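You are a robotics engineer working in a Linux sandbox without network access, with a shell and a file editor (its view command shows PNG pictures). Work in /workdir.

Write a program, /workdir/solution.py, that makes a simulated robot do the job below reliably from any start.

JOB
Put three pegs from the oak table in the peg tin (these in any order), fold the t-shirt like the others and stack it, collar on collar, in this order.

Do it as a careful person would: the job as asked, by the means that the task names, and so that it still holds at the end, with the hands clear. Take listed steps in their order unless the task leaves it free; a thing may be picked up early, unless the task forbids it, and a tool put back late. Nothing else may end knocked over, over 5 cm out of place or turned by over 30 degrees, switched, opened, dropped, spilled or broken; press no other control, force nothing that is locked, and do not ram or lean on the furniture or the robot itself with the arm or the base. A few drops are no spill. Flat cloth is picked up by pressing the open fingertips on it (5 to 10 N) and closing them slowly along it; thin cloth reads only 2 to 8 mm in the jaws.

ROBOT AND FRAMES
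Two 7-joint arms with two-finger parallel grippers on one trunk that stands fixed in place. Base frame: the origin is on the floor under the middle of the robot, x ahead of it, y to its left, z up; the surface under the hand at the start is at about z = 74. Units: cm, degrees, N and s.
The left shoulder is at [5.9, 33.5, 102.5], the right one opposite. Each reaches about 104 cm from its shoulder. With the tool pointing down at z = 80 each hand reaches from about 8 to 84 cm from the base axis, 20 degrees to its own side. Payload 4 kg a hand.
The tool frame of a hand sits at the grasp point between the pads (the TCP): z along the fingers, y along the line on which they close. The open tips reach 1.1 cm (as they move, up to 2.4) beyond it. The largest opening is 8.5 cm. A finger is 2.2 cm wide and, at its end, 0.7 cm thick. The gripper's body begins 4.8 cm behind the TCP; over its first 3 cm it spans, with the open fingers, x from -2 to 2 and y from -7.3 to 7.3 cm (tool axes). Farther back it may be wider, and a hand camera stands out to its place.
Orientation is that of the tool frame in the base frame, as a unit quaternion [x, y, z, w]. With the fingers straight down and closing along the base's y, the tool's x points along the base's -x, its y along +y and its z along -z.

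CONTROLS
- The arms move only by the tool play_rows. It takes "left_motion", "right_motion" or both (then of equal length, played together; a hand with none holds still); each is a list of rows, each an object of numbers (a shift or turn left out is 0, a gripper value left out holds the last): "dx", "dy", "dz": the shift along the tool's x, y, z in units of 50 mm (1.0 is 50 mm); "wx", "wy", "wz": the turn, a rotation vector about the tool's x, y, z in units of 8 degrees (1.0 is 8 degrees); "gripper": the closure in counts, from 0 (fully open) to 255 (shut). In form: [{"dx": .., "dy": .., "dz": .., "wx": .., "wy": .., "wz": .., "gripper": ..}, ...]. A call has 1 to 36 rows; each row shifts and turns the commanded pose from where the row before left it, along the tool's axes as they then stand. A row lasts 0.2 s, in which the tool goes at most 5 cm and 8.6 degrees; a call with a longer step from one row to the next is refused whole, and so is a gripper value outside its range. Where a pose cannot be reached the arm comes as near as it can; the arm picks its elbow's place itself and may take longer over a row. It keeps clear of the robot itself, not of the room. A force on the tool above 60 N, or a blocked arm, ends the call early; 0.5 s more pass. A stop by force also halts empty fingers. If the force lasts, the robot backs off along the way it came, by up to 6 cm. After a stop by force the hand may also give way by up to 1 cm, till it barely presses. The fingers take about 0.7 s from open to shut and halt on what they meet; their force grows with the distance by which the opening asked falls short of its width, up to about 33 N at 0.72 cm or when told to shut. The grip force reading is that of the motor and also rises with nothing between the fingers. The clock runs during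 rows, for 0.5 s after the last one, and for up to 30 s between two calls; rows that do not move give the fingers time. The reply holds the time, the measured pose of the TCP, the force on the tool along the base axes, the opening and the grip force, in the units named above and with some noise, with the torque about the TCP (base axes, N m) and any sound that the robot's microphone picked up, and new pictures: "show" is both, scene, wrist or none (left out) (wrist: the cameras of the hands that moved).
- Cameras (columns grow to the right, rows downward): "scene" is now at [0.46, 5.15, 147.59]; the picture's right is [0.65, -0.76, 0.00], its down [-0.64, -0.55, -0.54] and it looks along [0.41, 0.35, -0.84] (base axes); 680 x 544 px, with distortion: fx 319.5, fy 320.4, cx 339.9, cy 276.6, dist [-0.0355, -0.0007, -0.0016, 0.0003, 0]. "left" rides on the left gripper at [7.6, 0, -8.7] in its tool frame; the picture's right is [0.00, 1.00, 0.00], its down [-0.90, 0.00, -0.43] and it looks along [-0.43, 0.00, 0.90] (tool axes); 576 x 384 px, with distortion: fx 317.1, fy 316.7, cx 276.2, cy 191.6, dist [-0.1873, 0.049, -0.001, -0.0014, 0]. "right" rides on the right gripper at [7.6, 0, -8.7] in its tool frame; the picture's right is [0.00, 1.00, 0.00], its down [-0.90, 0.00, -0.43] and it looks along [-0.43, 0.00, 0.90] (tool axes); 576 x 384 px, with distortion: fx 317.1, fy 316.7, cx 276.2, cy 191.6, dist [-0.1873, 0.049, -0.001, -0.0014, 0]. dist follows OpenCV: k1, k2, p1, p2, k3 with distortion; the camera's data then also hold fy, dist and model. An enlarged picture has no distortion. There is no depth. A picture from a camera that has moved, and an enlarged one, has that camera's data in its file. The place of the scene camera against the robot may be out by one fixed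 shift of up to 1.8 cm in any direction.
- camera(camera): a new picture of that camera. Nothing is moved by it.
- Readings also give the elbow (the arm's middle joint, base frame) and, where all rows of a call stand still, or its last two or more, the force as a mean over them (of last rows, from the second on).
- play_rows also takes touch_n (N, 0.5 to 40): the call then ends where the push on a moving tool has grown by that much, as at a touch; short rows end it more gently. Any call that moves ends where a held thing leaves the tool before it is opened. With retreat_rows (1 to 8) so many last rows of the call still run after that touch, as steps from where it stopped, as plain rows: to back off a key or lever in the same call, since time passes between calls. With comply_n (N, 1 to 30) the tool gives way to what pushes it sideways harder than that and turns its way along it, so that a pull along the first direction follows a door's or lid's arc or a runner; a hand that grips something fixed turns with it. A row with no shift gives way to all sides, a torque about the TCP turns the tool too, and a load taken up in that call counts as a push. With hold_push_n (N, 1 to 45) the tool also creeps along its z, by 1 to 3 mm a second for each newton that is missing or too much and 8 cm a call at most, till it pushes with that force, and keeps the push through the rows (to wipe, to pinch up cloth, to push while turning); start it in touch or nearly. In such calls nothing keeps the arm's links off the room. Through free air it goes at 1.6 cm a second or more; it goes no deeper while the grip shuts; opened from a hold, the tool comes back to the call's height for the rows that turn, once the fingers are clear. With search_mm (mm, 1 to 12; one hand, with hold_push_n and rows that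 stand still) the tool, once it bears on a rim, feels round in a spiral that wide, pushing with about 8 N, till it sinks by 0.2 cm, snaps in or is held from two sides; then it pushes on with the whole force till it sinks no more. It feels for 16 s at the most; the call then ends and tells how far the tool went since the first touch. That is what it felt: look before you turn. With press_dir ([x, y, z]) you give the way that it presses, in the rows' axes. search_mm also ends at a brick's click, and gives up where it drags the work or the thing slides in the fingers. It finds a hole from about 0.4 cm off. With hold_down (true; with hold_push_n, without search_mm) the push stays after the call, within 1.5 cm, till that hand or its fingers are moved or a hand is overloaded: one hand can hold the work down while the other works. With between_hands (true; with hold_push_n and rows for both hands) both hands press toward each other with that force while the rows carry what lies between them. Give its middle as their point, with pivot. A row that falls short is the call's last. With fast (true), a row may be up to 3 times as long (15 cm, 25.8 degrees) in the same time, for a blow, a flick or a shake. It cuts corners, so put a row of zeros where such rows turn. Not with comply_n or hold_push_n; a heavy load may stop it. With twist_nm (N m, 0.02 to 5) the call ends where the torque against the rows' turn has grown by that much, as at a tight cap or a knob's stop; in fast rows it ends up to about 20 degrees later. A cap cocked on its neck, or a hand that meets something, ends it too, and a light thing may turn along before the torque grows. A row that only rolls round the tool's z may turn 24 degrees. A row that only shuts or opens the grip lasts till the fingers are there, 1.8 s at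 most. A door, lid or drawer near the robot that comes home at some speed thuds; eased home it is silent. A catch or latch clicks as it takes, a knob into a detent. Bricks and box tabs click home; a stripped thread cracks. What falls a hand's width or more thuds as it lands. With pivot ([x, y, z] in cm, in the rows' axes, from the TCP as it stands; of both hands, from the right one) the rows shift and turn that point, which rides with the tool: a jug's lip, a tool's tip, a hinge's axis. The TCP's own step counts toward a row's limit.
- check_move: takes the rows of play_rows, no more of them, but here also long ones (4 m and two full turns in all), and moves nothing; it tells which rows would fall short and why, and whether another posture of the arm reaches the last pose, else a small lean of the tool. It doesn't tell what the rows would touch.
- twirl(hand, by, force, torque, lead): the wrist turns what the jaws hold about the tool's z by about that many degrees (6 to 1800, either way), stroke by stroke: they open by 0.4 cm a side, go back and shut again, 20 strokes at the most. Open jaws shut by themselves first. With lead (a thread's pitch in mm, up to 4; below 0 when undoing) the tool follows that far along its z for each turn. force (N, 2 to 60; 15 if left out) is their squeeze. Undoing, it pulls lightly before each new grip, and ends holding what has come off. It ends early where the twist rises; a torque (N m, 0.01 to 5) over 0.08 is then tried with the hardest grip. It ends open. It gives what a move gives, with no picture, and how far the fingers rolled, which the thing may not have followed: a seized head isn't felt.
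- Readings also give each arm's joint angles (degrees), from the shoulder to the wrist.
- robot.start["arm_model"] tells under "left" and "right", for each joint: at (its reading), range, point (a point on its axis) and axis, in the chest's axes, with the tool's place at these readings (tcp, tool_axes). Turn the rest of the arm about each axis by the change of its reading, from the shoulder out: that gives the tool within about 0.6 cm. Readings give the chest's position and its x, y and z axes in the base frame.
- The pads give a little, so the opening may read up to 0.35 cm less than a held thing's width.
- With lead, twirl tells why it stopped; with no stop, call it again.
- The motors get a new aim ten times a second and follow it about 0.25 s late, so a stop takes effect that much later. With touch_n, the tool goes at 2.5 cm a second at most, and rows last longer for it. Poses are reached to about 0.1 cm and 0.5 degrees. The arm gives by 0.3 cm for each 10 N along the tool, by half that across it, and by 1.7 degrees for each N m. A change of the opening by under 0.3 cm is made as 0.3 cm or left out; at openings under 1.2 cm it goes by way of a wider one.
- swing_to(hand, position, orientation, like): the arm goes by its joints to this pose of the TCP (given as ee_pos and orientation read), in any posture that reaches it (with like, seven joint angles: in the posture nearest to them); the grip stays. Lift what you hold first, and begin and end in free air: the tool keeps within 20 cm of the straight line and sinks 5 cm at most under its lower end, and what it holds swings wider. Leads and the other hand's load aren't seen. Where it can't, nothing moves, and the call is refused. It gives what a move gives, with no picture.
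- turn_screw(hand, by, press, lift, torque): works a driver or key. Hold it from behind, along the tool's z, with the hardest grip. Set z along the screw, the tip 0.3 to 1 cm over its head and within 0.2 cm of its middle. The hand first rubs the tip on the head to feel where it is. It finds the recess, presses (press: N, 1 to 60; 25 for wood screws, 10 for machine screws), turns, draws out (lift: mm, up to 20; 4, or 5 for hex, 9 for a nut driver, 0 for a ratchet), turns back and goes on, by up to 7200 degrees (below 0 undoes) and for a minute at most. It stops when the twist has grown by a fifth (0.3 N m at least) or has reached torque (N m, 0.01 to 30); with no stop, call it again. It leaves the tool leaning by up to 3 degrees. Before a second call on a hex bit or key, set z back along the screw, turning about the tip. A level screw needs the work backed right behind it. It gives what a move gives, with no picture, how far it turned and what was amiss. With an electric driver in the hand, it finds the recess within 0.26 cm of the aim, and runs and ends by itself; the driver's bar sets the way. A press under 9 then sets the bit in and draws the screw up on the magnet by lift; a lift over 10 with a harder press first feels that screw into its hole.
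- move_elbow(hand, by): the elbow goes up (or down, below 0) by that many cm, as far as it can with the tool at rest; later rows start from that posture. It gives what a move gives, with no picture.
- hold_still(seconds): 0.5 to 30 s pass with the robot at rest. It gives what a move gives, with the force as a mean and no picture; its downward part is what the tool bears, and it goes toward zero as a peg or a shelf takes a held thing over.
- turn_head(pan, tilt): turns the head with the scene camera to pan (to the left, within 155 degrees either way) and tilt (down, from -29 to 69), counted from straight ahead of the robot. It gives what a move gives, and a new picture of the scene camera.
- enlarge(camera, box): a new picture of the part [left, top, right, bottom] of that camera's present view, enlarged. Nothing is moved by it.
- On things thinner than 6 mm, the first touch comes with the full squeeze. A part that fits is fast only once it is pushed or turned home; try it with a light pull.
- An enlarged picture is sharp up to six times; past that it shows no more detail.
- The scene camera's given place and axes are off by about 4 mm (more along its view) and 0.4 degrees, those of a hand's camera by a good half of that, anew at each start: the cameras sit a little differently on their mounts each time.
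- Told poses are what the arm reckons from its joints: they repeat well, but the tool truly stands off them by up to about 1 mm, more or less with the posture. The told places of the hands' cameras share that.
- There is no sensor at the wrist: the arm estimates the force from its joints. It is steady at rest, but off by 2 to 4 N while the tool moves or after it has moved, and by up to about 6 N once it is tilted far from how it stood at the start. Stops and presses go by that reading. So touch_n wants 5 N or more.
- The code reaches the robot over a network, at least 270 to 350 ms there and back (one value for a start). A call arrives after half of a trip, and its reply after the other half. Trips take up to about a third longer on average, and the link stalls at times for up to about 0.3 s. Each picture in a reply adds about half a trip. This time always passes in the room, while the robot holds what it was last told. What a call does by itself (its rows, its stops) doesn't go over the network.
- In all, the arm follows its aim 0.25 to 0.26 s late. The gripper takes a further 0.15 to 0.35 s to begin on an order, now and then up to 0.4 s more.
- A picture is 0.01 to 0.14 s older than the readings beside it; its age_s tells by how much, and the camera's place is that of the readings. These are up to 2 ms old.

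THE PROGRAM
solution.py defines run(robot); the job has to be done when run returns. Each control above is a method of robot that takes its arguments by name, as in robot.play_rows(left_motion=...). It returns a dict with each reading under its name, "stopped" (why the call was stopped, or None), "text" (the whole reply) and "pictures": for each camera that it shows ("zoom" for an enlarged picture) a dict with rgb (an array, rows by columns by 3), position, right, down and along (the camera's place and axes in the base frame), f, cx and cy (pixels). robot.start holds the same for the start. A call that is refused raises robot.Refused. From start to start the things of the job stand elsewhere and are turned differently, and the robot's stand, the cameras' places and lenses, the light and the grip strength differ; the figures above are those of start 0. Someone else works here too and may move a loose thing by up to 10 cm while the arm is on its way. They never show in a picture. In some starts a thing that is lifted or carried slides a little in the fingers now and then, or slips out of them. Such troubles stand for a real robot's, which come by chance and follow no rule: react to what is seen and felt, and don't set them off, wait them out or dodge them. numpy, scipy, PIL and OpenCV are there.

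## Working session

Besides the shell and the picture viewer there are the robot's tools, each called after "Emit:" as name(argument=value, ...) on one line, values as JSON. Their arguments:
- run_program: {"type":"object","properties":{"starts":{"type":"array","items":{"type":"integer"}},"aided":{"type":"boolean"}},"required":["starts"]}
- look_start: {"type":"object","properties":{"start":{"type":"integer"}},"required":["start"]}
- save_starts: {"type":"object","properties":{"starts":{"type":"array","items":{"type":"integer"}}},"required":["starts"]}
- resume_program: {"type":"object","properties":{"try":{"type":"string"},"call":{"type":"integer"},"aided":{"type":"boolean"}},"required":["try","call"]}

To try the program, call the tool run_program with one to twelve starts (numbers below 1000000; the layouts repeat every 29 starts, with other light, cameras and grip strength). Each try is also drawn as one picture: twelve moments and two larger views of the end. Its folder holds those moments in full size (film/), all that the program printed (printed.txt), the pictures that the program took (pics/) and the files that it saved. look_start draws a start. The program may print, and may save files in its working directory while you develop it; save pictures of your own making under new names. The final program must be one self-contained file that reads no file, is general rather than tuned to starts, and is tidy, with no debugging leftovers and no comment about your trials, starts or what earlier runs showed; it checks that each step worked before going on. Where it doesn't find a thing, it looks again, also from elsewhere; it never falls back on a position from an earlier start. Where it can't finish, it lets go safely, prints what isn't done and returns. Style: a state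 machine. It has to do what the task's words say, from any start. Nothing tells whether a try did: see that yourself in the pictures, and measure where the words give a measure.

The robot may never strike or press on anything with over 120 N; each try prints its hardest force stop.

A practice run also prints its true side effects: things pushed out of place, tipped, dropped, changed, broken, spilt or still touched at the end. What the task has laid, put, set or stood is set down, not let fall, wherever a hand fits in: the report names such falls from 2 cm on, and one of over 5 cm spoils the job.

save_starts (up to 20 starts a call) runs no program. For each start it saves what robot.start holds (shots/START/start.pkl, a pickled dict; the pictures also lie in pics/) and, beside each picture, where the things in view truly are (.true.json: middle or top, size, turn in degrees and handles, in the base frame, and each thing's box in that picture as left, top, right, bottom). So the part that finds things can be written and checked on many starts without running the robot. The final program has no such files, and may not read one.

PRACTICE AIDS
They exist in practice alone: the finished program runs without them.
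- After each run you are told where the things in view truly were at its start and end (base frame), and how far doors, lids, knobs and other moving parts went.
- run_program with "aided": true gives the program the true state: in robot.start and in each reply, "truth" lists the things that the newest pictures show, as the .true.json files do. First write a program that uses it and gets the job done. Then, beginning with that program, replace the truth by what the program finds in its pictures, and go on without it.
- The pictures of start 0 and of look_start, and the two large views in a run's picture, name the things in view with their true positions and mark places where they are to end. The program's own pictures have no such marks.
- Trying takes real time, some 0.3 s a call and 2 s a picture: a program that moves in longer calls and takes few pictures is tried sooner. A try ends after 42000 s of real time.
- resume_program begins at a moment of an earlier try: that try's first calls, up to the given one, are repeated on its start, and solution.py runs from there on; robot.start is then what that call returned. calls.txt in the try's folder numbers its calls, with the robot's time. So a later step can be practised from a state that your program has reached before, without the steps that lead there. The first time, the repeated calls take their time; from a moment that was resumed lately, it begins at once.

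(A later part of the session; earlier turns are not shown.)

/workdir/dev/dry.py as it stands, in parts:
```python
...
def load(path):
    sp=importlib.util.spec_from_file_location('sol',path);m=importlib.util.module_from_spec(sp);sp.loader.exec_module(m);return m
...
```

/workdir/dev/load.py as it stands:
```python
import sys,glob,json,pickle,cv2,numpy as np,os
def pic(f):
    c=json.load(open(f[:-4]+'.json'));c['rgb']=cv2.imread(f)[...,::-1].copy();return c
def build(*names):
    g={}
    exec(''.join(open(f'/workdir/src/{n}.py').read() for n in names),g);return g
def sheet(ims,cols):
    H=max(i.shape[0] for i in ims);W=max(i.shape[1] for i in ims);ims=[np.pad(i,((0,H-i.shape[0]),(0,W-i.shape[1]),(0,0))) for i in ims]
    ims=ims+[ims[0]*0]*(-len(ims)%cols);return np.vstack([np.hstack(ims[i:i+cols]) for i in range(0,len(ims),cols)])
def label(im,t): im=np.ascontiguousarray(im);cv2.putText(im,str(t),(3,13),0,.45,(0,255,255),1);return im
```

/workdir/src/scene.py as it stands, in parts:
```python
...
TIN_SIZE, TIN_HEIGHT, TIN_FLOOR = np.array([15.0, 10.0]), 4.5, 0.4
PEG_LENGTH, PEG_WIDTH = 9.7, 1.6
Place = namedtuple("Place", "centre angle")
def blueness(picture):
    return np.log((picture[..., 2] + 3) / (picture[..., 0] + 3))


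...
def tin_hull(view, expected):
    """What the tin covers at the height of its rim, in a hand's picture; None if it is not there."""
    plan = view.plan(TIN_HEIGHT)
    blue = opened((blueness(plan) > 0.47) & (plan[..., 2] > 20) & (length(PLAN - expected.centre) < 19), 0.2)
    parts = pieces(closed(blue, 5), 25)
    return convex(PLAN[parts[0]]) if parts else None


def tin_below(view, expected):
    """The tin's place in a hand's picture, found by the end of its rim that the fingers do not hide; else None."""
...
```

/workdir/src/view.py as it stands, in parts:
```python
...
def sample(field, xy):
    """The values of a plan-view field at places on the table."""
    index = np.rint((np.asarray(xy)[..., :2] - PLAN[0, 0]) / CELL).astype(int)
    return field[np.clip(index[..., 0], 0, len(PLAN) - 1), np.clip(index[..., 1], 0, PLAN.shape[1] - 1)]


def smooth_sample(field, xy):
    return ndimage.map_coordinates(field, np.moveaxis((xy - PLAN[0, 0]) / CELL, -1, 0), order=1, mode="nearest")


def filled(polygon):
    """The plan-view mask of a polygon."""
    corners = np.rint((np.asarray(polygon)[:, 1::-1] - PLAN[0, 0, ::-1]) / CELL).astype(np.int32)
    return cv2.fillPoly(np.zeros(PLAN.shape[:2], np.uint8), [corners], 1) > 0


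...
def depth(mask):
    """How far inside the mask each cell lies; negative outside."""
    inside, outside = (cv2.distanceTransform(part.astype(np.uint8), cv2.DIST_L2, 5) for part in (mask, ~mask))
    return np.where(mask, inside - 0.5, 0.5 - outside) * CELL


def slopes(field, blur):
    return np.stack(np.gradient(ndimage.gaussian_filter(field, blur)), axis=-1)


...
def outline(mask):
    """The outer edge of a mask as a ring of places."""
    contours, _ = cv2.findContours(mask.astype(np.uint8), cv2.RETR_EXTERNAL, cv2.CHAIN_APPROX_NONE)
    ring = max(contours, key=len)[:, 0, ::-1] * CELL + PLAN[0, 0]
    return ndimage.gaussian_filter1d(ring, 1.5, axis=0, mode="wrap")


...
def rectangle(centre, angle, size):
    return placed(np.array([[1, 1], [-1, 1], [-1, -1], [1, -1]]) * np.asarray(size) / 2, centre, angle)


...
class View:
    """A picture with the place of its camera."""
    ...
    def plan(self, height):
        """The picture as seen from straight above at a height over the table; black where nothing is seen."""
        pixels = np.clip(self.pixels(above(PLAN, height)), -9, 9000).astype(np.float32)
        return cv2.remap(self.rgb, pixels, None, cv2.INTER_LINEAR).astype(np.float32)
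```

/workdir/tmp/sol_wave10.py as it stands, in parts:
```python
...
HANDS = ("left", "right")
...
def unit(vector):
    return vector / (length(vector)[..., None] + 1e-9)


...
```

```bash
cd /workdir && cat src/scene.py src/view.py
```

```text
# ---------------------------------------------------------------- the table and the rigid things on it

TABLE_SIZE = np.array([72.0, 100.0])
FOLDED_SIZE = np.array([24.4, 21.4])
# The pile has rounded edges: the box that it seems to be from the side, and its outline from above.
PILE_SIZE, PILE_HEIGHT = np.array([23.0, 20.6]), 3.7
PILE_OUTLINE = np.array([[-11.4, 3], [-11, 7], [-9, 9.8], [-6, 10], [-2, 10.2], [2, 10.3], [6, 10.5], [8, 10.5],
                         [11.2, 7], [11.1, 0], [10.6, -7], [8, -10.1], [6, -10.2], [2, -10.3], [-2, -10.2],
                         [-6, -9.8], [-9, -9.3], [-11.3, -7], [-11.7, -3]])
TIN_SIZE, TIN_HEIGHT, TIN_FLOOR = np.array([15.0, 10.0]), 4.5, 0.4
PEG_LENGTH, PEG_WIDTH = 9.7, 1.6
Place = namedtuple("Place", "centre angle")


def blueness(picture):
    return np.log((picture[..., 2] + 3) / (picture[..., 0] + 3))


def find_table(view):
    """The middle of the table-sized rectangle that is paler than the room beyond each of its sides, as oak is."""
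    plan, cells = view.plan(0), (TABLE_SIZE / CELL).astype(int)
    seen, pale = plan.sum(axis=-1) > 0, np.log(plan + 3) @ [-2.0, 1.0, 1.0]
    pale -= np.median(pale[seen & (length(PLAN - [60, 0]) < 35)])
    wood = depth(seen & (pale < 0.8)) > 2
    score = 2 * ndimage.uniform_filter(seen * np.clip(1 + pale / 0.3, 0, 1), cells, mode="constant")
    for axis, way in product((0, 1), (-1, 1)):
        steps = ndimage.gaussian_filter(pale, np.roll([3, 12], axis), order=np.roll([1, 0], axis)) / 0.008
        edges = way * steps / (1 + abs(steps)) * wood
        lines = ndimage.uniform_filter1d(edges, cells[1 - axis], 1 - axis, mode="constant")
        lines = ndimage.gaussian_filter1d(ndimage.maximum_filter1d(lines, 9, axis), 4, axis)
        score = score + ndimage.shift(lines, np.roll([way * cells[axis] // 2, 0], axis), order=0)
    return PLAN[np.unravel_index(np.argmax(score * (abs(PLAN[..., 0] - 65) < 20)), score.shape)]


def box_outline(view, centre, angle, size, height):
    """Places along the outline of a box as the camera sees it against the table."""
    corners = rectangle(centre, angle, size)
    points = []
    for start, end in zip(corners, np.roll(corners, -1, axis=0)):
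        edge = start + (end - start) * np.linspace(0.2, 0.8, 7)[:, None]
        side_shows = dot(across(start - end), view.position[:2] - start) > 0
        points.append(view.behind(above(edge, 0 if side_shows else height)))
    return np.concatenate(points)


def fit_box(view, mask, size, height, guesses):
    """The place of a box that best explains a mask, and the mean miss of its outline."""
    field = depth(mask)
    fits = [fit(field, lambda x: box_outline(view, x[:2], x[2], size, height), np.append(*guess)) for guess in guesses]
    numbers, miss = min(fits, key=lambda result: result[1])
    return Place(numbers[:2], numbers[2]), miss


def turned_guesses(view, mask, height):
    middle = PLAN[mask].mean(axis=0)
    middle += (view.position[:2] - middle) * height / 2 / (view.position[2] - TABLE)
    return [Place(middle, angle) for angle in range(0, 180, 30)]


def tin_hull(view, expected):
    """What the tin covers at the height of its rim, in a hand's picture; None if it is not there."""
    plan = view.plan(TIN_HEIGHT)
    blue = opened((blueness(plan) > 0.47) & (plan[..., 2] > 20) & (length(PLAN - expected.centre) < 19), 0.2)
    parts = pieces(closed(blue, 5), 25)
    return convex(PLAN[parts[0]]) if parts else None


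def tin_below(view, expected):
    """The tin's place in a hand's picture, found by the end of its rim that the fingers do not hide; else None."""
    hull = tin_hull(view, expected)
    if hull is None:
        return None
    angle = expected.angle + 180 * (dot(heading(expected.angle), view.axes[1, :2]) > 0)
    end, side = [[0.5, aside] for aside in (0.1, 0.2, 0.3)], [[along, 0.5] for along in np.linspace(0, 0.38, 6)]
    rim = both_sides(end + side) * TIN_SIZE
    middle = PLAN[hull].mean(axis=0)
    middle += (dot(PLAN[hull] - middle, heading(angle)).max() - TIN_SIZE[0] / 2) * heading(angle)
    numbers, miss = fit(depth(hull), lambda x: placed(rim, x[:2], x[2]), np.append(middle, angle))
    return Place(numbers[:2], numbers[2]) if miss < 0.8 else None


def peg_on_rim(view, tin):
    """Where a peg crosses the rim, and the bearing across the rim there, in a picture from straight above the tin."""
    field = depth(tin_hull(view, tin))
    crossings = pieces((abs(field - 0.45) < 0.25) & (blueness(view.plan(TIN_HEIGHT)) < -0.2), 0.25)
    if not crossings:
        return None
    centre = PLAN[crossings[0]].mean(axis=0)
    return Place(centre, bearing(sample(slopes(field, 3), centre)))


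def pegs_in_tin(view, tin):
    """The pegs on the tin's floor, in a picture from straight above it."""
    wood = closed(filled(rectangle(*tin, TIN_SIZE - 1)) & (blueness(view.plan(PEG_WIDTH)) < 0), 0.3)
    *offsets, angles = grid(np.arange(-4, 4.1, 0.5), np.arange(-4, 4.1, 0.25), np.arange(0.0, 180, 5))
    centres = placed(np.stack(offsets, axis=-1), *tin)
    bars = placed(np.stack(grid(np.linspace(-4.6, 4.6, 13), [-0.5, 0, 0.5]), axis=-1), centres, angles)
    pegs = []
    while (covers := sample(wood, bars).mean(axis=-1)).max() > 0.55:
        pegs.append(Place(centres[covers.argmax()], angles[covers.argmax()]))
        wood &= ~filled(rectangle(*pegs[-1], (PEG_LENGTH + 1, PEG_WIDTH + 0.4)))
    return pegs


def find_pegs(view, bare, clear):
    """The pegs on the bare table, the clearest first. A peg is a bar lighter than the wood on both its sides."""
    plan = view.plan(PEG_WIDTH / 2)
    light = np.log(plan[..., :2].mean(axis=-1) + 3)
    shade = ndimage.grey_closing(light, 4)
    blue = blueness(plan)
    bare = bare & (depth(plan.sum(axis=-1) > 0) > 1)
    if not bare.any():
        return []
    wood = bare & (blue < np.median(blue[bare]) + 0.4) & (shade > np.median(shade[bare]) - 0.5)
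    ground = ndimage.gaussian_filter(shade * wood, 16) / (ndimage.gaussian_filter(1.0 * wood, 16) + 1e-6)
    relief = np.minimum(shade - ndimage.grey_opening(light, 4), 0.5)
    glow = np.float32((np.clip(shade - ground, -0.03, 0.4) + 0.6 * relief) * wood)
    cells = np.stack(np.meshgrid(*[np.arange(-28, 29) * CELL] * 2, indexing="ij"), axis=-1)
    angles, scores = np.arange(0.0, 180, 5), []
    for angle in angles:
        along, aside = dot(cells, heading(angle)), dot(cells, heading(angle + 90))
        bar, flank = abs(aside) < 0.55, (abs(along) < 5) & (abs(abs(aside) - 2) < 0.7)
        parts = [bar & (abs(along - middle) < 1.6) for middle in (-3.2, 0, 3.2)]
        parts += [flank & (aside < 0), flank & (aside > 0), bar & (abs(abs(along) - 6) < 0.8)]
        means = np.array([cv2.filter2D(glow, -1, np.float32(part / part.sum())) for part in parts])
        scores.append((means[:3].min(axis=0) + means[:3].mean(axis=0)) / 2 - means[3:].max(axis=0))
    best, turn = np.max(scores, axis=0), np.argmax(scores, axis=0)
    peaks = np.argwhere((best == ndimage.maximum_filter(best, 21)) & (best > clear))
    return [Place(PLAN[cell], angles[turn[cell]]) for cell in sorted(map(tuple, peaks), key=lambda cell: -best[cell])]


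def fingertip_ray(view, tip, axes):
    """The way in which an enlarged picture shows the ends of a hand's shut fingers against the wood."""
    brown = ndimage.gaussian_filter(view.rgb @ [1.0, 0.0, -1.0], 1.5)
    pixels = np.stack(np.meshgrid(np.arange(brown.shape[1]), np.arange(brown.shape[0])), axis=-1)
    expected = view.pixels(tip)
    near = length(pixels - expected) < 5 * view.focal[0] / length(tip - view.position)
    labels, count = ndimage.label(ndimage.binary_opening(near & (brown < 0.33 * np.median(brown[near])), iterations=3))
    if count == 0:
        raise Trouble("the fingers are not in the picture")
    finger = pixels[labels == 1 + np.bincount(labels.ravel())[1:].argmax()]
    ways = heading(bearing(expected - view.pixels(tip - axes.apply(UP))) + np.array([-35, 35]))
    corners = view.pixels(tip + axes.apply(with_z(rectangle(np.zeros(2), 0.0, (1.4, 1.4)), 0.0)))
    return view.ray(expected + np.linalg.solve(ways, (finger @ ways.T).max(axis=0) - (corners @ ways.T).max(axis=0)))


class Scene:
    """What one picture shows on the table. Colour tells wood, white cloth and the blue tin apart."""

    def __init__(self, view, table):
        self.view, self.plan = view, view.plan(0)
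        self.top = filled(rectangle(table, 0.0, TABLE_SIZE))
        light = self.plan.mean(axis=-1)
        blue = blueness(self.plan)
        inner = (depth(self.top) > 3) & (light > 0)
        wood = inner & (blue < np.percentile(blue[inner], 25) + 0.3)
        self.blue = np.where((depth(self.top) > -3.5) & (light > 8), blue - np.median(blue[wood]), 0)
        self.light = light / np.median(light[wood])
        self.tin_mask = self.find_tin_mask()
        white = (self.blue > 0.43) & (self.light > 0.22) & (depth(self.tin_mask) < -0.8)
        self.white = opened(ndimage.binary_fill_holes(closed(opened(white, 0.2), 0.4)), 0.4)

    def find_tin_mask(self):
        hulls = [convex(outline(piece)) for piece in pieces(closed((self.blue > 1.15) & (self.light < 0.9), 0.4), 15)]
        fits = [hull for hull in hulls if 130 < hull.sum() * CELL ** 2 < 330]
        return max(fits, key=lambda hull: self.blue[hull].mean(), default=np.zeros_like(self.top))

    def tin(self):
        if not self.tin_mask.any():
            return None
        guesses = turned_guesses(self.view, self.tin_mask, TIN_HEIGHT)
        place, miss = fit_box(self.view, self.tin_mask, TIN_SIZE, TIN_HEIGHT, guesses)
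        return place if miss < 0.8 else None

    def pile(self, last=None):
        """The pile's place; its angle is the way to the collar, the end without stripes."""
        found = []
        for piece in pieces(self.white, 400):
            guesses = turned_guesses(self.view, piece, PILE_HEIGHT) + [last] * (last is not None)
            place, miss = fit_box(self.view, piece, PILE_SIZE, PILE_HEIGHT, guesses)
            to_collar = self.away_from_stripes(place) if miss < 0.8 else np.zeros(2)
            if length(to_collar) > 4:
                angle = place.angle + 90 * np.rint(wrap(bearing(to_collar) - place.angle) / 90)
                found.append(fit_box(self.view, piece, PILE_SIZE, PILE_HEIGHT, [Place(place.centre, wrap(angle))]))
        return min(found, key=lambda result: result[1])[0] if found else None

    def on_pile(self, places, lower=0.0):
        """Where places on the pile's top are seen against the table."""
        return self.view.behind(above(places, PILE_HEIGHT - lower))

    def away_from_stripes(self, pile):
        """The way from the bluest and darkest part of a pile's top to its middle."""
        top = filled(self.on_pile(rectangle(*pile, PILE_SIZE - 2)))
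        striped = self.blue[top] - 0.3 * np.log(self.light[top] + 0.05)
        return self.on_pile(pile.centre) - np.median(PLAN[top][striped >= np.percentile(striped, 90)], axis=0)

    def cloth_on(self, place):
        """The piece of white cloth that covers a place's middle; else None."""
        return next((piece for piece in pieces(self.white, 300) if sample(piece, self.on_pile(place.centre))), None)

    def pile_below(self, expected):
        """The pile's place in a picture from straight above it; else None."""
        piece = self.cloth_on(expected)
        if piece is None:
            return None
        middle = expected.centre + PLAN[piece].mean(axis=0) - self.on_pile(expected.centre)
        numbers, miss = fit(depth(piece), lambda x: self.on_pile(placed(PILE_OUTLINE, x[:2], x[2]), 0.5),
                            np.append(middle, expected.angle))
        return Place(numbers[:2], numbers[2]) if miss < 0.6 and abs(numbers[2] - expected.angle) < 20 else None

    def overhangs(self, pile):
        """How far the cloth on the pile stands out past each of its four edges, in a picture from straight above it."""
        piece = self.cloth_on(pile)
        if piece is None:
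            raise Trouble("the pile is not under the hand")
        eye, piece = self.view.position, opened(piece & (self.blue > 0.7 * np.median(self.blue[piece])), 0.7)
        edge = eye[:2] + (outline(piece) - eye[:2]) * (1 - (PILE_HEIGHT + 1) / (eye[2] - TABLE))
        edge = placed(edge - pile.centre, np.zeros(2), -pile.angle)
        return np.array([edge.max(axis=0), -edge.min(axis=0)]) - FOLDED_SIZE / 2

    def covered(self, place, size, height):
        corners = rectangle(*place, size)
        return convex(np.concatenate([corners, self.view.behind(above(corners, height))]))

    def cloth(self):
        return np.any([np.zeros_like(self.top), *pieces(self.white, 60)], axis=0)

    def tin_places(self):
        return PLAN[::6, ::6][depth(self.top)[::6, ::6] > 5]

    def bare(self, tin_margin=1.0):
        """The part of the table that is neither cloth nor tin."""
        return (depth(self.top) > 0.7) & (depth(self.cloth()) < -1.0) & (depth(self.tin_mask) < -tin_margin)


# ---------------------------------------------------------------- pictures

CELL = 0.25  # the side of one cell of the plan view
PLAN = np.stack(np.meshgrid(np.arange(12.0, 120.0, CELL), np.arange(-90.0, 100.0, CELL), indexing="ij"), axis=-1)


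def sample(field, xy):
    """The values of a plan-view field at places on the table."""
    index = np.rint((np.asarray(xy)[..., :2] - PLAN[0, 0]) / CELL).astype(int)
    return field[np.clip(index[..., 0], 0, len(PLAN) - 1), np.clip(index[..., 1], 0, PLAN.shape[1] - 1)]


def smooth_sample(field, xy):
    return ndimage.map_coordinates(field, np.moveaxis((xy - PLAN[0, 0]) / CELL, -1, 0), order=1, mode="nearest")


def filled(polygon):
    """The plan-view mask of a polygon."""
    corners = np.rint((np.asarray(polygon)[:, 1::-1] - PLAN[0, 0, ::-1]) / CELL).astype(np.int32)
    return cv2.fillPoly(np.zeros(PLAN.shape[:2], np.uint8), [corners], 1) > 0


def convex(places):
    """The plan-view mask of the places' convex hull."""
    return filled(cv2.convexHull(places.astype(np.float32))[:, 0])


def depth(mask):
    """How far inside the mask each cell lies; negative outside."""
    inside, outside = (cv2.distanceTransform(part.astype(np.uint8), cv2.DIST_L2, 5) for part in (mask, ~mask))
    return np.where(mask, inside - 0.5, 0.5 - outside) * CELL


def slopes(field, blur):
    return np.stack(np.gradient(ndimage.gaussian_filter(field, blur)), axis=-1)


def opened(mask, radius):
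    return depth(depth(mask) > radius) > -radius


def closed(mask, radius):
    return ~opened(~mask, radius)


def pieces(mask, least_area):
    """The connected parts of a mask, the largest first."""
    labels, _ = ndimage.label(mask)
    areas = np.bincount(labels.ravel())[1:] * CELL ** 2
    return [labels == index + 1 for index in np.argsort(-areas) if areas[index] >= least_area]


def outline(mask):
    """The outer edge of a mask as a ring of places."""
    contours, _ = cv2.findContours(mask.astype(np.uint8), cv2.RETR_EXTERNAL, cv2.CHAIN_APPROX_NONE)
    ring = max(contours, key=len)[:, 0, ::-1] * CELL + PLAN[0, 0]
    return ndimage.gaussian_filter1d(ring, 1.5, axis=0, mode="wrap")


def placed(points, origin, angle):
    """Points given in a frame whose first axis has this bearing, as places on the table."""
    points, axis = np.asarray(points, float), heading(angle)[..., None, :]
    return origin[..., None, :] + points[..., :1] * axis + points[..., 1:] * across(axis)


def both_sides(points):
    return np.concatenate([points, np.asarray(points)[::-1] * [1, -1]])


def rectangle(centre, angle, size):
    return placed(np.array([[1, 1], [-1, 1], [-1, -1], [1, -1]]) * np.asarray(size) / 2, centre, angle)


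def fit(field, shape, guess, prior=lambda _: ()):
    """The numbers that put the points of shape(numbers) where the field is zero, and the points' mean miss."""
    def misses(change):
        return np.append(smooth_sample(field, shape(guess + change)), prior(guess + change))

    change = optimize.least_squares(lambda x: misses(x - 100), np.full(len(guess), 100.0), loss="cauchy", f_scale=0.6,
                                    diff_step=1e-3, max_nfev=40).x - 100
    return guess + change, np.minimum(abs(smooth_sample(field, shape(guess + change))), 4).mean()


class View:
    """A picture with the place of its camera."""

    def __init__(self, picture, correction=0.0):
        self.rgb = np.array(picture["rgb"])
        self.position = np.asarray(picture["position"], float) + correction
        self.axes = np.array([picture["right"], picture["down"], picture["along"]], float)
        self.focal = np.array([picture["f"], picture.get("fy") or picture["f"]])
        self.centre = np.array([picture["cx"], picture["cy"]])
        self.lens = np.zeros(5) if picture.get("dist") is None else picture["dist"]

    def pixels(self, points):
        local = (np.asarray(points, float) - self.position) @ self.axes.T
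        x, y = np.moveaxis(local[..., :2] / np.maximum(local[..., 2:], 1e-3), -1, 0)
        k1, k2, p1, p2, _ = self.lens
        square = np.minimum(x * x + y * y, 2.5)
        gain = 1 + k1 * square + k2 * square ** 2
        bent = np.stack([x * gain + 2 * p1 * x * y + p2 * (square + 2 * x * x),
                         y * gain + 2 * p2 * x * y + p1 * (square + 2 * y * y)], axis=-1)
        return self.centre + self.focal * bent

    def ray(self, pixel):
        """The way to what a pixel of an enlarged picture shows."""
        return unit(np.append((pixel - self.centre) / self.focal, 1) @ self.axes)

    def behind(self, points):
        """The places on the table that these points hide."""
        rays = points - self.position
        return (self.position + rays * (self.position[2] - TABLE) / -rays[..., 2:])[..., :2]

    def plan(self, height):
        """The picture as seen from straight above at a height over the table; black where nothing is seen."""
        pixels = np.clip(self.pixels(above(PLAN, height)), -9, 9000).astype(np.float32)
        return cv2.remap(self.rgb, pixels, None, cv2.INTER_LINEAR).astype(np.float32)
```

```bash
cd /workdir && cat > dev/tins2.py <<'EOF'
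from load import *
globals().update(build('arms','view','scene'))
for d in sys.argv[1:]:
    out=[]
    for f in sorted(glob.glob(d+'/st*.pkl')):
        s=pickle.load(open(f,'rb'));k,p=list(s['pictures'].items())[0]
        if k not in HANDS or abs(s[k+'_ee_pos'][2]-100.2)>.7 or s[k+'_opening']<8: continue
        v=View(p);t0=Place(*s['job']['tin']);t=tin_below(v,t0)
        if t is None: continue
        hull=tin_hull(v,t);field=depth(hull);b=blueness(v.plan(TIN_HEIGHT))
        ring=outline(hull);n=unit(sample(slopes(field,3),ring))
        prof=np.array([smooth_sample(b,ring+n*x) for x in np.arange(-.3,.91,.1)]).max(0)
        prof=ndimage.maximum_filter1d(prof,3,mode='wrap')
        table=np.median(b[(field<-1)&(field>-3)])
        b2=blueness(v.plan(PEG_WIDTH))[filled(rectangle(*t,TIN_SIZE-1))]
        print(d.split('start')[1],f[-7:-4],'rim min %.2f med %.2f'%(prof.min(),np.median(prof)),'table %.2f'%table,'in',np.percentile(b2,[1,5,30,50]).round(2),'areas',[round((b2<table+x).sum()/16) for x in (.3,.45,.6,.8)])
EOF
export OMP_NUM_THREADS=1 OPENBLAS_NUM_THREADS=1; python3 dev/tins2.py runs/026_* runs/025_* 2>&1 | cut -c1-130
```

```text
0 027 rim min 0.92 med 1.21 table -0.71 in [-0.68 -0.61  0.61  0.75] areas [15, 16, 17, 18]
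0 041 rim min 1.09 med 1.26 table -0.71 in [0.45 0.54 0.76 0.83] areas [0, 0, 0, 0]
0 074 rim min 0.86 med 1.22 table -0.72 in [-0.69 -0.58  0.62  0.76] areas [11, 13, 14, 15]
0 107 rim min 0.74 med 1.15 table -0.72 in [-1.01 -0.71 -0.3   0.5 ] areas [36, 40, 42, 45]
0 121 rim min 0.85 med 1.18 table -0.72 in [-0.81 -0.65  0.4   0.66] areas [24, 27, 29, 32]
0 141 rim min 0.68 med 1.15 table -0.72 in [-1.13 -0.7  -0.45  0.47] areas [41, 45, 47, 50]
13 027 rim min 0.96 med 1.12 table -0.75 in [-0.68 -0.55  0.55  0.71] areas [11, 14, 15, 16]
13 043 rim min 1.09 med 1.19 table -0.75 in [0.22 0.5  0.68 0.75] areas [0, 0, 0, 0]
13 075 rim min 0.80 med 1.11 table -0.76 in [-0.8  -0.61  0.21  0.57] areas [22, 27, 30, 32]
13 087 rim min 0.91 med 1.11 table -0.72 in [-0.81 -0.61  0.2   0.45] areas [24, 29, 31, 34]
13 099 rim min 0.85 med 1.12 table -0.73 in [-0.82 -0.61  0.2   0.45] areas [25, 30, 31, 34]
13 111 rim min 0.90 med 1.12 table -0.72 in [-0.9  -0.64  0.28  0.45] areas [26, 28, 30, 32]
13 129 rim min 0.85 med 1.06 table -0.72 in [-0.95 -0.71 -0.45  0.3 ] areas [41, 45, 49, 53]
13 139 rim min 0.86 med 1.06 table -0.72 in [-0.92 -0.7  -0.45  0.29] areas [40, 46, 48, 52]
13 151 rim min 0.84 med 1.08 table -0.72 in [-0.95 -0.71 -0.44  0.3 ] areas [40, 45, 48, 51]
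13 163 rim min 0.80 med 1.06 table -0.72 in [-0.94 -0.7  -0.43  0.31] areas [40, 45, 48, 52]
16 026 rim min -0.43 med 1.16 table -0.79 in [-0.77 -0.53  0.46  0.63] areas [10, 14, 15, 16]
16 042 rim min 0.67 med 1.22 table -0.80 in [0.31 0.48 0.66 0.74] areas [0, 0, 0, 0]
16 074 rim min -0.82 med 1.14 table -0.80 in [-1.33 -0.87  0.34  0.51] areas [26, 27, 28, 29]
16 091 rim min 0.72 med 1.14 table -0.80 in [-0.81 -0.7   0.43  0.6 ] areas [13, 14, 16, 17]
16 123 rim min 0.49 med 0.98 table -0.80 in [-1.44 -0.92 -0.61  0.28] areas [44, 47, 49, 53]
16 133 rim min 0.42 med 1.03 table -0.79 in [-1.37 -0.92 -0.6   0.36] areas [43, 45, 48, 50]
16 145 rim min 0.47 med 1.06 table -0.80 in [-1.39 -0.9  -0.6   0.41] areas [43, 45, 48, 50]
16 157 rim min 0.48 med 1.08 table -0.80 in [-1.29 -0.91 -0.61  0.36] areas [44, 47, 49, 52]
16 167 rim min 0.46 med 1.05 table -0.79 in [-1.32 -0.92 -0.6   0.36] areas [44, 47, 50, 52]
16 177 rim min 0.47 med 1.06 table -0.79 in [-1.22 -0.89 -0.61  0.36] areas [44, 46, 49, 52]
18 026 rim min 0.80 med 1.14 table -0.86 in [-1.1  -0.83  0.23  0.48] areas [15, 16, 18, 19]
18 041 rim min 0.88 med 1.21 table -0.85 in [0.   0.1  0.49 0.55] areas [0, 0, 0, 0]
18 055 rim min 0.93 med 1.19 table -0.86 in [0.01 0.1  0.5  0.56] areas [0, 0, 0, 0]
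18 101 rim min 0.69 med 1.02 table -0.86 in [-1.33 -0.98 -0.08  0.42] areas [33, 35, 37, 42]
18 111 rim min 0.67 med 1.02 table -0.86 in [-1.15 -0.98 -0.07  0.43] areas [31, 33, 36, 40]
18 122 rim min 0.71 med 1.00 table -0.85 in [-1.11 -0.95 -0.08  0.41] areas [30, 34, 36, 42]
18 136 rim min 0.67 med 1.13 table -0.85 in [-1.08 -0.87  0.39  0.52] areas [16, 17, 19, 21]
18 168 rim min -0.77 med 0.98 table -0.86 in [-1.21 -0.99 -0.62  0.21] areas [41, 45, 48, 53]
18 182 rim min 0.65 med 0.98 table -0.86 in [-1.12 -0.93 -0.06  0.41] areas [30, 33, 36, 40]
18 202 rim min 0.59 med 0.99 table -0.86 in [-1.34 -1.05 -0.69  0.  ] areas [50, 54, 57, 62]
2 026 rim min -0.76 med 1.05 table -0.87 in [-0.95 -0.78  0.06  0.36] areas [12, 14, 14, 17]
2 040 rim min 0.76 med 1.11 table -0.89 in [-0.03  0.03  0.16  0.4 ] areas [0, 0, 0, 0]
2 073 rim min 0.60 med 1.05 table -0.88 in [-1.2  -0.86 -0.03  0.11] areas [26, 28, 30, 33]
2 083 rim min 0.55 med 1.02 table -0.87 in [-1.28 -0.85 -0.05  0.1 ] areas [28, 31, 33, 37]
2 093 rim min 0.55 med 1.04 table -0.88 in [-1.24 -0.82 -0.07  0.08] areas [26, 29, 32, 39]
2 103 rim min 0.48 med 1.06 table -0.88 in [-1.4  -0.92 -0.03  0.1 ] areas [29, 31, 33, 36]
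2 117 rim min 0.44 med 1.02 table -0.86 in [-1.35 -0.91 -0.04  0.09] areas [29, 32, 33, 37]
22 026 rim min -0.60 med 1.25 table -0.79 in [-0.77 -0.62  0.54  0.62] areas [16, 17, 18, 19]
22 042 rim min 0.96 med 1.23 table -0.78 in [0.27 0.44 0.62 0.69] areas [0, 0, 0, 0]
22 070 rim min 0.81 med 1.22 table -0.79 in [-1.2  -0.66  0.48  0.59] areas [16, 17, 18, 19]
22 089 rim min 0.74 med 1.18 table -0.79 in [-1.24 -0.77  0.07  0.58] areas [32, 35, 37, 39]
22 097 rim min 0.79 med 1.21 table -0.80 in [-1.23 -0.79  0.06  0.59] areas [32, 35, 37, 39]
22 105 rim min 0.82 med 1.21 table -0.79 in [-1.3  -0.78  0.06  0.58] areas [33, 35, 37, 39]
22 114 rim min 0.73 med 1.24 table -0.80 in [-1.27 -0.79  0.07  0.59] areas [32, 35, 37, 39]
22 132 rim min 0.74 med 1.16 table -0.78 in [-1.36 -0.78  0.12  0.58] areas [33, 35, 37, 39]
22 165 rim min 0.72 med 1.18 table -0.78 in [-1.09 -0.84 -0.6   0.41] areas [46, 49, 51, 54]
23 026 rim min 1.05 med 1.29 table -0.85 in [0.22 0.43 0.58 0.67] areas [0, 0, 0, 0]
23 059 rim min -0.69 med 1.20 table -0.84 in [-0.82 -0.72  0.3   0.49] areas [24, 28, 30, 32]
23 073 rim min 0.82 med 1.25 table -0.85 in [-0.78 -0.69  0.52  0.62] areas [11, 12, 13, 14]
23 083 rim min 0.78 med 1.22 table -0.84 in [-0.79 -0.68  0.52  0.62] areas [11, 12, 14, 14]
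23 093 rim min 0.81 med 1.24 table -0.85 in [-0.78 -0.68  0.51  0.63] areas [11, 12, 13, 14]
23 125 rim min 0.73 med 1.17 table -0.83 in [-0.84 -0.74  0.27  0.51] areas [25, 30, 31, 34]
23 135 rim min 0.71 med 1.18 table -0.84 in [-0.83 -0.74  0.25  0.51] areas [26, 29, 31, 33]
23 145 rim min 0.73 med 1.19 table -0.84 in [-0.85 -0.74  0.26  0.51] areas [26, 29, 31, 33]
23 155 rim min 0.73 med 1.13 table -0.83 in [-0.86 -0.74  0.27  0.52] areas [26, 29, 31, 33]
23 165 rim min 0.74 med 1.15 table -0.83 in [-0.84 -0.73  0.28  0.51] areas [25, 29, 30, 33]
23 175 rim min 0.74 med 1.19 table -0.83 in [-0.87 -0.74  0.27  0.5 ] areas [26, 29, 31, 33]
9 026 rim min 1.08 med 1.32 table -0.78 in [0.2  0.4  0.72 0.78] areas [0, 0, 0, 0]
9 059 rim min 0.97 med 1.31 table -0.79 in [-1.47 -0.73  0.63  0.73] areas [18, 19, 20, 24]
9 072 rim min 0.93 med 1.25 table -0.78 in [-1.49 -0.73  0.6   0.72] areas [18, 19, 20, 23]
9 085 rim min 0.92 med 1.31 table -0.79 in [-1.47 -0.74  0.62  0.73] areas [18, 19, 20, 24]
9 098 rim min 0.91 med 1.30 table -0.79 in [-1.51 -0.73  0.6   0.72] areas [18, 19, 20, 23]
9 110 rim min 0.99 med 1.28 table -0.80 in [-1.41 -0.73  0.61  0.73] areas [18, 19, 20, 22]
9 124 rim min 0.81 med 1.21 table -0.80 in [-1.03 -0.75  0.36  0.7 ] areas [28, 30, 32, 34]
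9 139 rim min 0.85 med 1.27 table -0.80 in [-1.02 -0.69  0.67  0.78] areas [14, 15, 15, 17]
9 167 rim min 0.84 med 1.18 table -0.80 in [-1.4  -0.75  0.41  0.66] areas [27, 30, 32, 33]
9 185 rim min 0.82 med 1.18 table -0.80 in [-1.39 -0.75  0.41  0.66] areas [27, 30, 31, 34]
9 217 rim min 0.79 med 1.16 table -0.80 in [-1.47 -0.86 -0.59  0.44] areas [45, 48, 51, 54]
0 027 rim min 1.00 med 1.27 table -0.72 in [-0.76 -0.62  0.73  0.84] areas [12, 14, 15, 16]
0 037 rim min 1.05 med 1.26 table -0.69 in [-0.73 -0.59  0.61  0.82] areas [13, 14, 15, 16]
0 051 rim min 1.17 med 1.28 table -0.70 in [0.45 0.54 0.77 0.84] areas [0, 0, 0, 0]
0 084 rim min 0.74 med 1.22 table -0.72 in [-0.95 -0.68  0.4   0.73] areas [26, 28, 30, 33]
0 098 rim min 0.75 med 1.21 table -0.71 in [-0.75 -0.6   0.6   0.76] areas [13, 15, 16, 17]
0 130 rim min 0.73 med 1.21 table -0.72 in [-1.04 -0.67  0.39  0.67] areas [25, 28, 30, 33]
0 145 rim min 0.79 med 1.21 table -0.62 in [-1.55 -0.85  0.25  0.59] areas [34, 34, 36, 37]
0 165 rim min 0.83 med 1.19 table -0.61 in [-1.61 -0.92 -0.56  0.34] areas [50, 52, 54, 57]
1 026 rim min 0.93 med 1.27 table -0.77 in [-0.79 -0.74  0.36  0.48] areas [14, 15, 16, 17]
1 040 rim min 1.05 med 1.28 table -0.76 in [0.23 0.3  0.44 0.62] areas [0, 0, 0, 0]
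1 073 rim min 0.74 med 1.23 table -0.78 in [-0.84 -0.73  0.15  0.34] areas [26, 30, 32, 35]
1 082 rim min 0.80 med 1.19 table -0.77 in [-0.8  -0.72  0.16  0.34] areas [26, 29, 32, 35]
1 090 rim min 0.81 med 1.25 table -0.78 in [-0.84 -0.73  0.16  0.34] areas [26, 29, 31, 35]
1 104 rim min 1.03 med 1.26 table -0.78 in [-0.77 -0.63  0.35  0.61] areas [12, 13, 14, 16]
1 136 rim min 0.88 med 1.17 table -0.77 in [-0.86 -0.76 -0.52  0.23] areas [42, 46, 49, 53]
1 146 rim min 0.85 med 1.17 table -0.77 in [-1.09 -0.77 -0.53  0.27] areas [42, 45, 47, 51]
13 027 rim min 0.93 med 1.16 table -0.76 in [-0.7  -0.55  0.59  0.68] areas [10, 13, 14, 15]
13 037 rim min 0.94 med 1.17 table -0.72 in [-0.71 -0.53  0.46  0.58] areas [11, 13, 14, 16]
13 047 rim min 0.94 med 1.17 table -0.76 in [-0.69 -0.55  0.59  0.68] areas [10, 12, 14, 15]
13 057 rim min 0.95 med 1.17 table -0.73 in [-0.7  -0.53  0.46  0.58] areas [11, 13, 14, 15]
13 067 rim min 0.93 med 1.17 table -0.77 in [-0.71 -0.56  0.59  0.69] areas [10, 12, 14, 16]
13 077 rim min 0.90 med 1.16 table -0.72 in [-0.7  -0.53  0.46  0.58] areas [11, 13, 14, 16]
13 095 rim min -0.60 med 1.11 table -0.74 in [-1.   -0.72  0.37  0.53] areas [23, 25, 26, 28]
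13 113 rim min -0.62 med 1.12 table -0.73 in [-0.97 -0.7   0.37  0.51] areas [23, 25, 26, 28]
13 131 rim min -0.63 med 1.14 table -0.74 in [-1.03 -0.7   0.37  0.53] areas [23, 25, 26, 28]
13 149 rim min -0.65 med 1.13 table -0.73 in [-1.1  -0.71  0.37  0.52] areas [23, 25, 26, 27]
18 022 rim min 0.92 med 1.21 table -0.85 in [0.   0.1  0.49 0.56] areas [0, 0, 0, 0]
18 037 rim min 0.86 med 1.19 table -0.84 in [0.01 0.09 0.48 0.55] areas [0, 0, 0, 0]
18 055 rim min 0.72 med 1.02 table -0.85 in [-0.81 -0.74  0.24  0.46] areas [16, 17, 18, 20]
18 063 rim min 0.70 med 1.05 table -0.85 in [-0.82 -0.74  0.26  0.48] areas [16, 17, 18, 19]
18 071 rim min 0.67 med 1.07 table -0.85 in [-0.81 -0.73  0.25  0.47] areas [16, 17, 18, 20]
18 079 rim min 0.69 med 1.02 table -0.85 in [-0.82 -0.74  0.24  0.47] areas [16, 17, 18, 20]
18 087 rim min 0.67 med 1.10 table -0.85 in [-0.82 -0.73  0.24  0.48] areas [16, 17, 18, 19]
18 102 rim min 0.93 med 1.22 table -0.85 in [-0.01  0.07  0.46  0.55] areas [0, 0, 0, 0]
18 147 rim min -0.82 med 1.00 table -0.84 in [-1.49 -0.94 -0.04  0.45] areas [29, 31, 33, 40]
18 165 rim min -0.79 med 1.00 table -0.85 in [-1.49 -0.98 -0.69  0.21] areas [45, 48, 50, 57]
22 026 rim min 0.79 med 1.18 table -0.79 in [-0.8  -0.63  0.53  0.6 ] areas [14, 15, 17, 18]
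22 042 rim min 0.96 med 1.23 table -0.78 in [0.27 0.43 0.63 0.69] areas [0, 0, 0, 0]
22 075 rim min 0.89 med 1.27 table -0.76 in [-1.32 -0.65  0.52  0.63] areas [16, 17, 18, 19]
22 107 rim min 0.86 med 1.27 table -0.76 in [-1.39 -0.78  0.18  0.53] areas [30, 32, 34, 37]
22 117 rim min 0.84 med 1.22 table -0.76 in [-1.42 -0.79  0.2   0.53] areas [30, 32, 34, 37]
22 128 rim min 0.87 med 1.22 table -0.75 in [-1.38 -0.77  0.18  0.52] areas [30, 32, 34, 36]
22 138 rim min 0.80 med 1.21 table -0.76 in [-1.48 -0.77  0.17  0.53] areas [30, 32, 34, 37]
22 148 rim min 0.79 med 1.20 table -0.75 in [-1.47 -0.77  0.17  0.53] areas [30, 32, 34, 37]
22 172 rim min 0.91 med 1.24 table -0.78 in [-1.52 -0.79  0.18  0.51] areas [29, 32, 33, 36]
22 182 rim min 0.89 med 1.21 table -0.77 in [-1.4  -0.76  0.2   0.51] areas [29, 32, 34, 36]
22 192 rim min 0.88 med 1.27 table -0.78 in [-1.53 -0.77  0.18  0.5 ] areas [29, 32, 34, 36]
22 218 rim min 0.89 med 1.25 table -0.78 in [-1.42 -0.77  0.21  0.5 ] areas [29, 32, 33, 36]
22 242 rim min 0.85 med 1.24 table -0.75 in [-1.45 -0.77  0.14  0.45] areas [30, 33, 34, 37]
22 264 rim min 0.85 med 1.20 table -0.75 in [-1.47 -0.78  0.18  0.47] areas [30, 32, 34, 37]
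22 286 rim min 0.84 med 1.20 table -0.75 in [-1.43 -0.77  0.17  0.47] areas [30, 32, 34, 37]
22 308 rim min 0.82 med 1.20 table -0.75 in [-1.39 -0.79  0.15  0.45] areas [30, 33, 34, 37]
22 330 rim min 0.83 med 1.23 table -0.76 in [-1.45 -0.79  0.13  0.45] areas [30, 32, 34, 37]
22 352 rim min 0.87 med 1.24 table -0.75 in [-1.54 -0.79  0.15  0.46] areas [30, 33, 34, 37]
22 374 rim min 0.84 med 1.22 table -0.75 in [-1.47 -0.77  0.13  0.46] areas [30, 32, 34, 36]
22 396 rim min 0.86 med 1.17 table -0.75 in [-1.45 -0.77  0.18  0.46] areas [30, 32, 34, 36]
22 418 rim min 0.85 med 1.22 table -0.75 in [-1.43 -0.76  0.15  0.45] areas [30, 32, 34, 37]
22 440 rim min 0.86 med 1.26 table -0.76 in [-1.49 -0.79  0.12  0.46] areas [30, 32, 34, 37]
22 463 rim min 0.79 med 1.19 table -0.75 in [-1.54 -0.77  0.15  0.45] areas [30, 33, 34, 37]
22 485 rim min 0.89 med 1.20 table -0.75 in [-1.5  -0.77  0.17  0.46] areas [30, 33, 34, 37]
22 507 rim min 0.81 med 1.18 table -0.75 in [-1.45 -0.79  0.16  0.46] areas [30, 32, 34, 37]
22 529 rim min 0.85 med 1.22 table -0.76 in [-1.45 -0.8   0.13  0.46] areas [30, 33, 34, 37]
22 551 rim min 0.80 med 1.19 table -0.75 in [-1.39 -0.77  0.17  0.47] areas [30, 32, 34, 37]
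22 573 rim min 0.90 med 1.25 table -0.76 in [-1.39 -0.79  0.15  0.48] areas [30, 33, 34, 37]
22 595 rim min 0.86 med 1.21 table -0.75 in [-1.44 -0.77  0.17  0.46] areas [30, 32, 34, 37]
22 617 rim min 0.86 med 1.20 table -0.75 in [-1.39 -0.78  0.18  0.46] areas [30, 32, 34, 37]
22 639 rim min 0.82 med 1.21 table -0.75 in [-1.53 -0.8   0.12  0.45] areas [30, 33, 34, 37]
22 661 rim min 0.84 med 1.24 table -0.76 in [-1.46 -0.77  0.15  0.46] areas [30, 32, 34, 37]
22 683 rim min 0.83 med 1.21 table -0.75 in [-1.39 -0.81  0.14  0.45] areas [30, 32, 34, 37]
22 705 rim min 0.83 med 1.20 table -0.75 in [-1.53 -0.8   0.12  0.45] areas [30, 33, 34, 37]
22 727 rim min 0.83 med 1.27 table -0.77 in [-1.44 -0.81  0.17  0.47] areas [30, 32, 34, 37]
22 749 rim min 0.84 med 1.21 table -0.75 in [-1.49 -0.77  0.12  0.44] areas [30, 32, 34, 37]
22 771 rim min 0.81 med 1.19 table -0.75 in [-1.42 -0.77  0.17  0.45] areas [29, 32, 34, 37]
22 794 rim min 0.81 med 1.20 table -0.75 in [-1.54 -0.76  0.17  0.46] areas [30, 32, 34, 37]
22 816 rim min 0.87 med 1.21 table -0.75 in [-1.5  -0.78  0.15  0.48] areas [30, 33, 34, 37]
22 838 rim min 0.86 med 1.21 table -0.75 in [-1.48 -0.78  0.12  0.46] areas [30, 33, 34, 37]
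22 860 rim min 0.92 med 1.21 table -0.76 in [-1.48 -0.78  0.18  0.47] areas [30, 32, 34, 36]
22 882 rim min 0.87 med 1.23 table -0.76 in [-1.46 -0.79  0.18  0.48] areas [30, 32, 34, 36]
22 904 rim min 0.85 med 1.23 table -0.75 in [-1.45 -0.77  0.19  0.47] areas [30, 32, 34, 36]
22 926 rim min 0.86 med 1.24 table -0.75 in [-1.54 -0.77  0.17  0.48] areas [30, 32, 34, 37]
22 948 rim min 0.88 med 1.25 table -0.76 in [-1.39 -0.76  0.16  0.47] areas [30, 32, 34, 37]
9 026 rim min 0.88 med 1.23 table -0.79 in [-1.3  -0.68  0.53  0.68] areas [14, 15, 17, 18]
9 040 rim min 1.06 med 1.30 table -0.79 in [0.2  0.41 0.72 0.78] areas [0, 0, 0, 0]
9 073 rim min 0.59 med 1.22 table -0.78 in [-1.47 -0.73  0.25  0.54] areas [22, 23, 25, 31]
9 081 rim min 0.66 med 1.25 table -0.79 in [-1.49 -0.74  0.27  0.55] areas [22, 23, 24, 31]
9 089 rim min 0.65 med 1.21 table -0.78 in [-1.4  -0.74  0.25  0.54] areas [22, 23, 25, 32]
9 097 rim min 0.58 med 1.23 table -0.78 in [-1.4  -0.74  0.25  0.54] areas [22, 23, 25, 31]
9 105 rim min 0.57 med 1.22 table -0.79 in [-1.43 -0.74  0.27  0.55] areas [22, 23, 25, 31]
9 123 rim min 0.70 med 1.24 table -0.79 in [-1.5  -0.76  0.27  0.56] areas [22, 23, 24, 31]
9 143 rim min 0.66 med 1.24 table -0.79 in [-1.67 -0.91 -0.26  0.25] areas [36, 38, 41, 52]
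```

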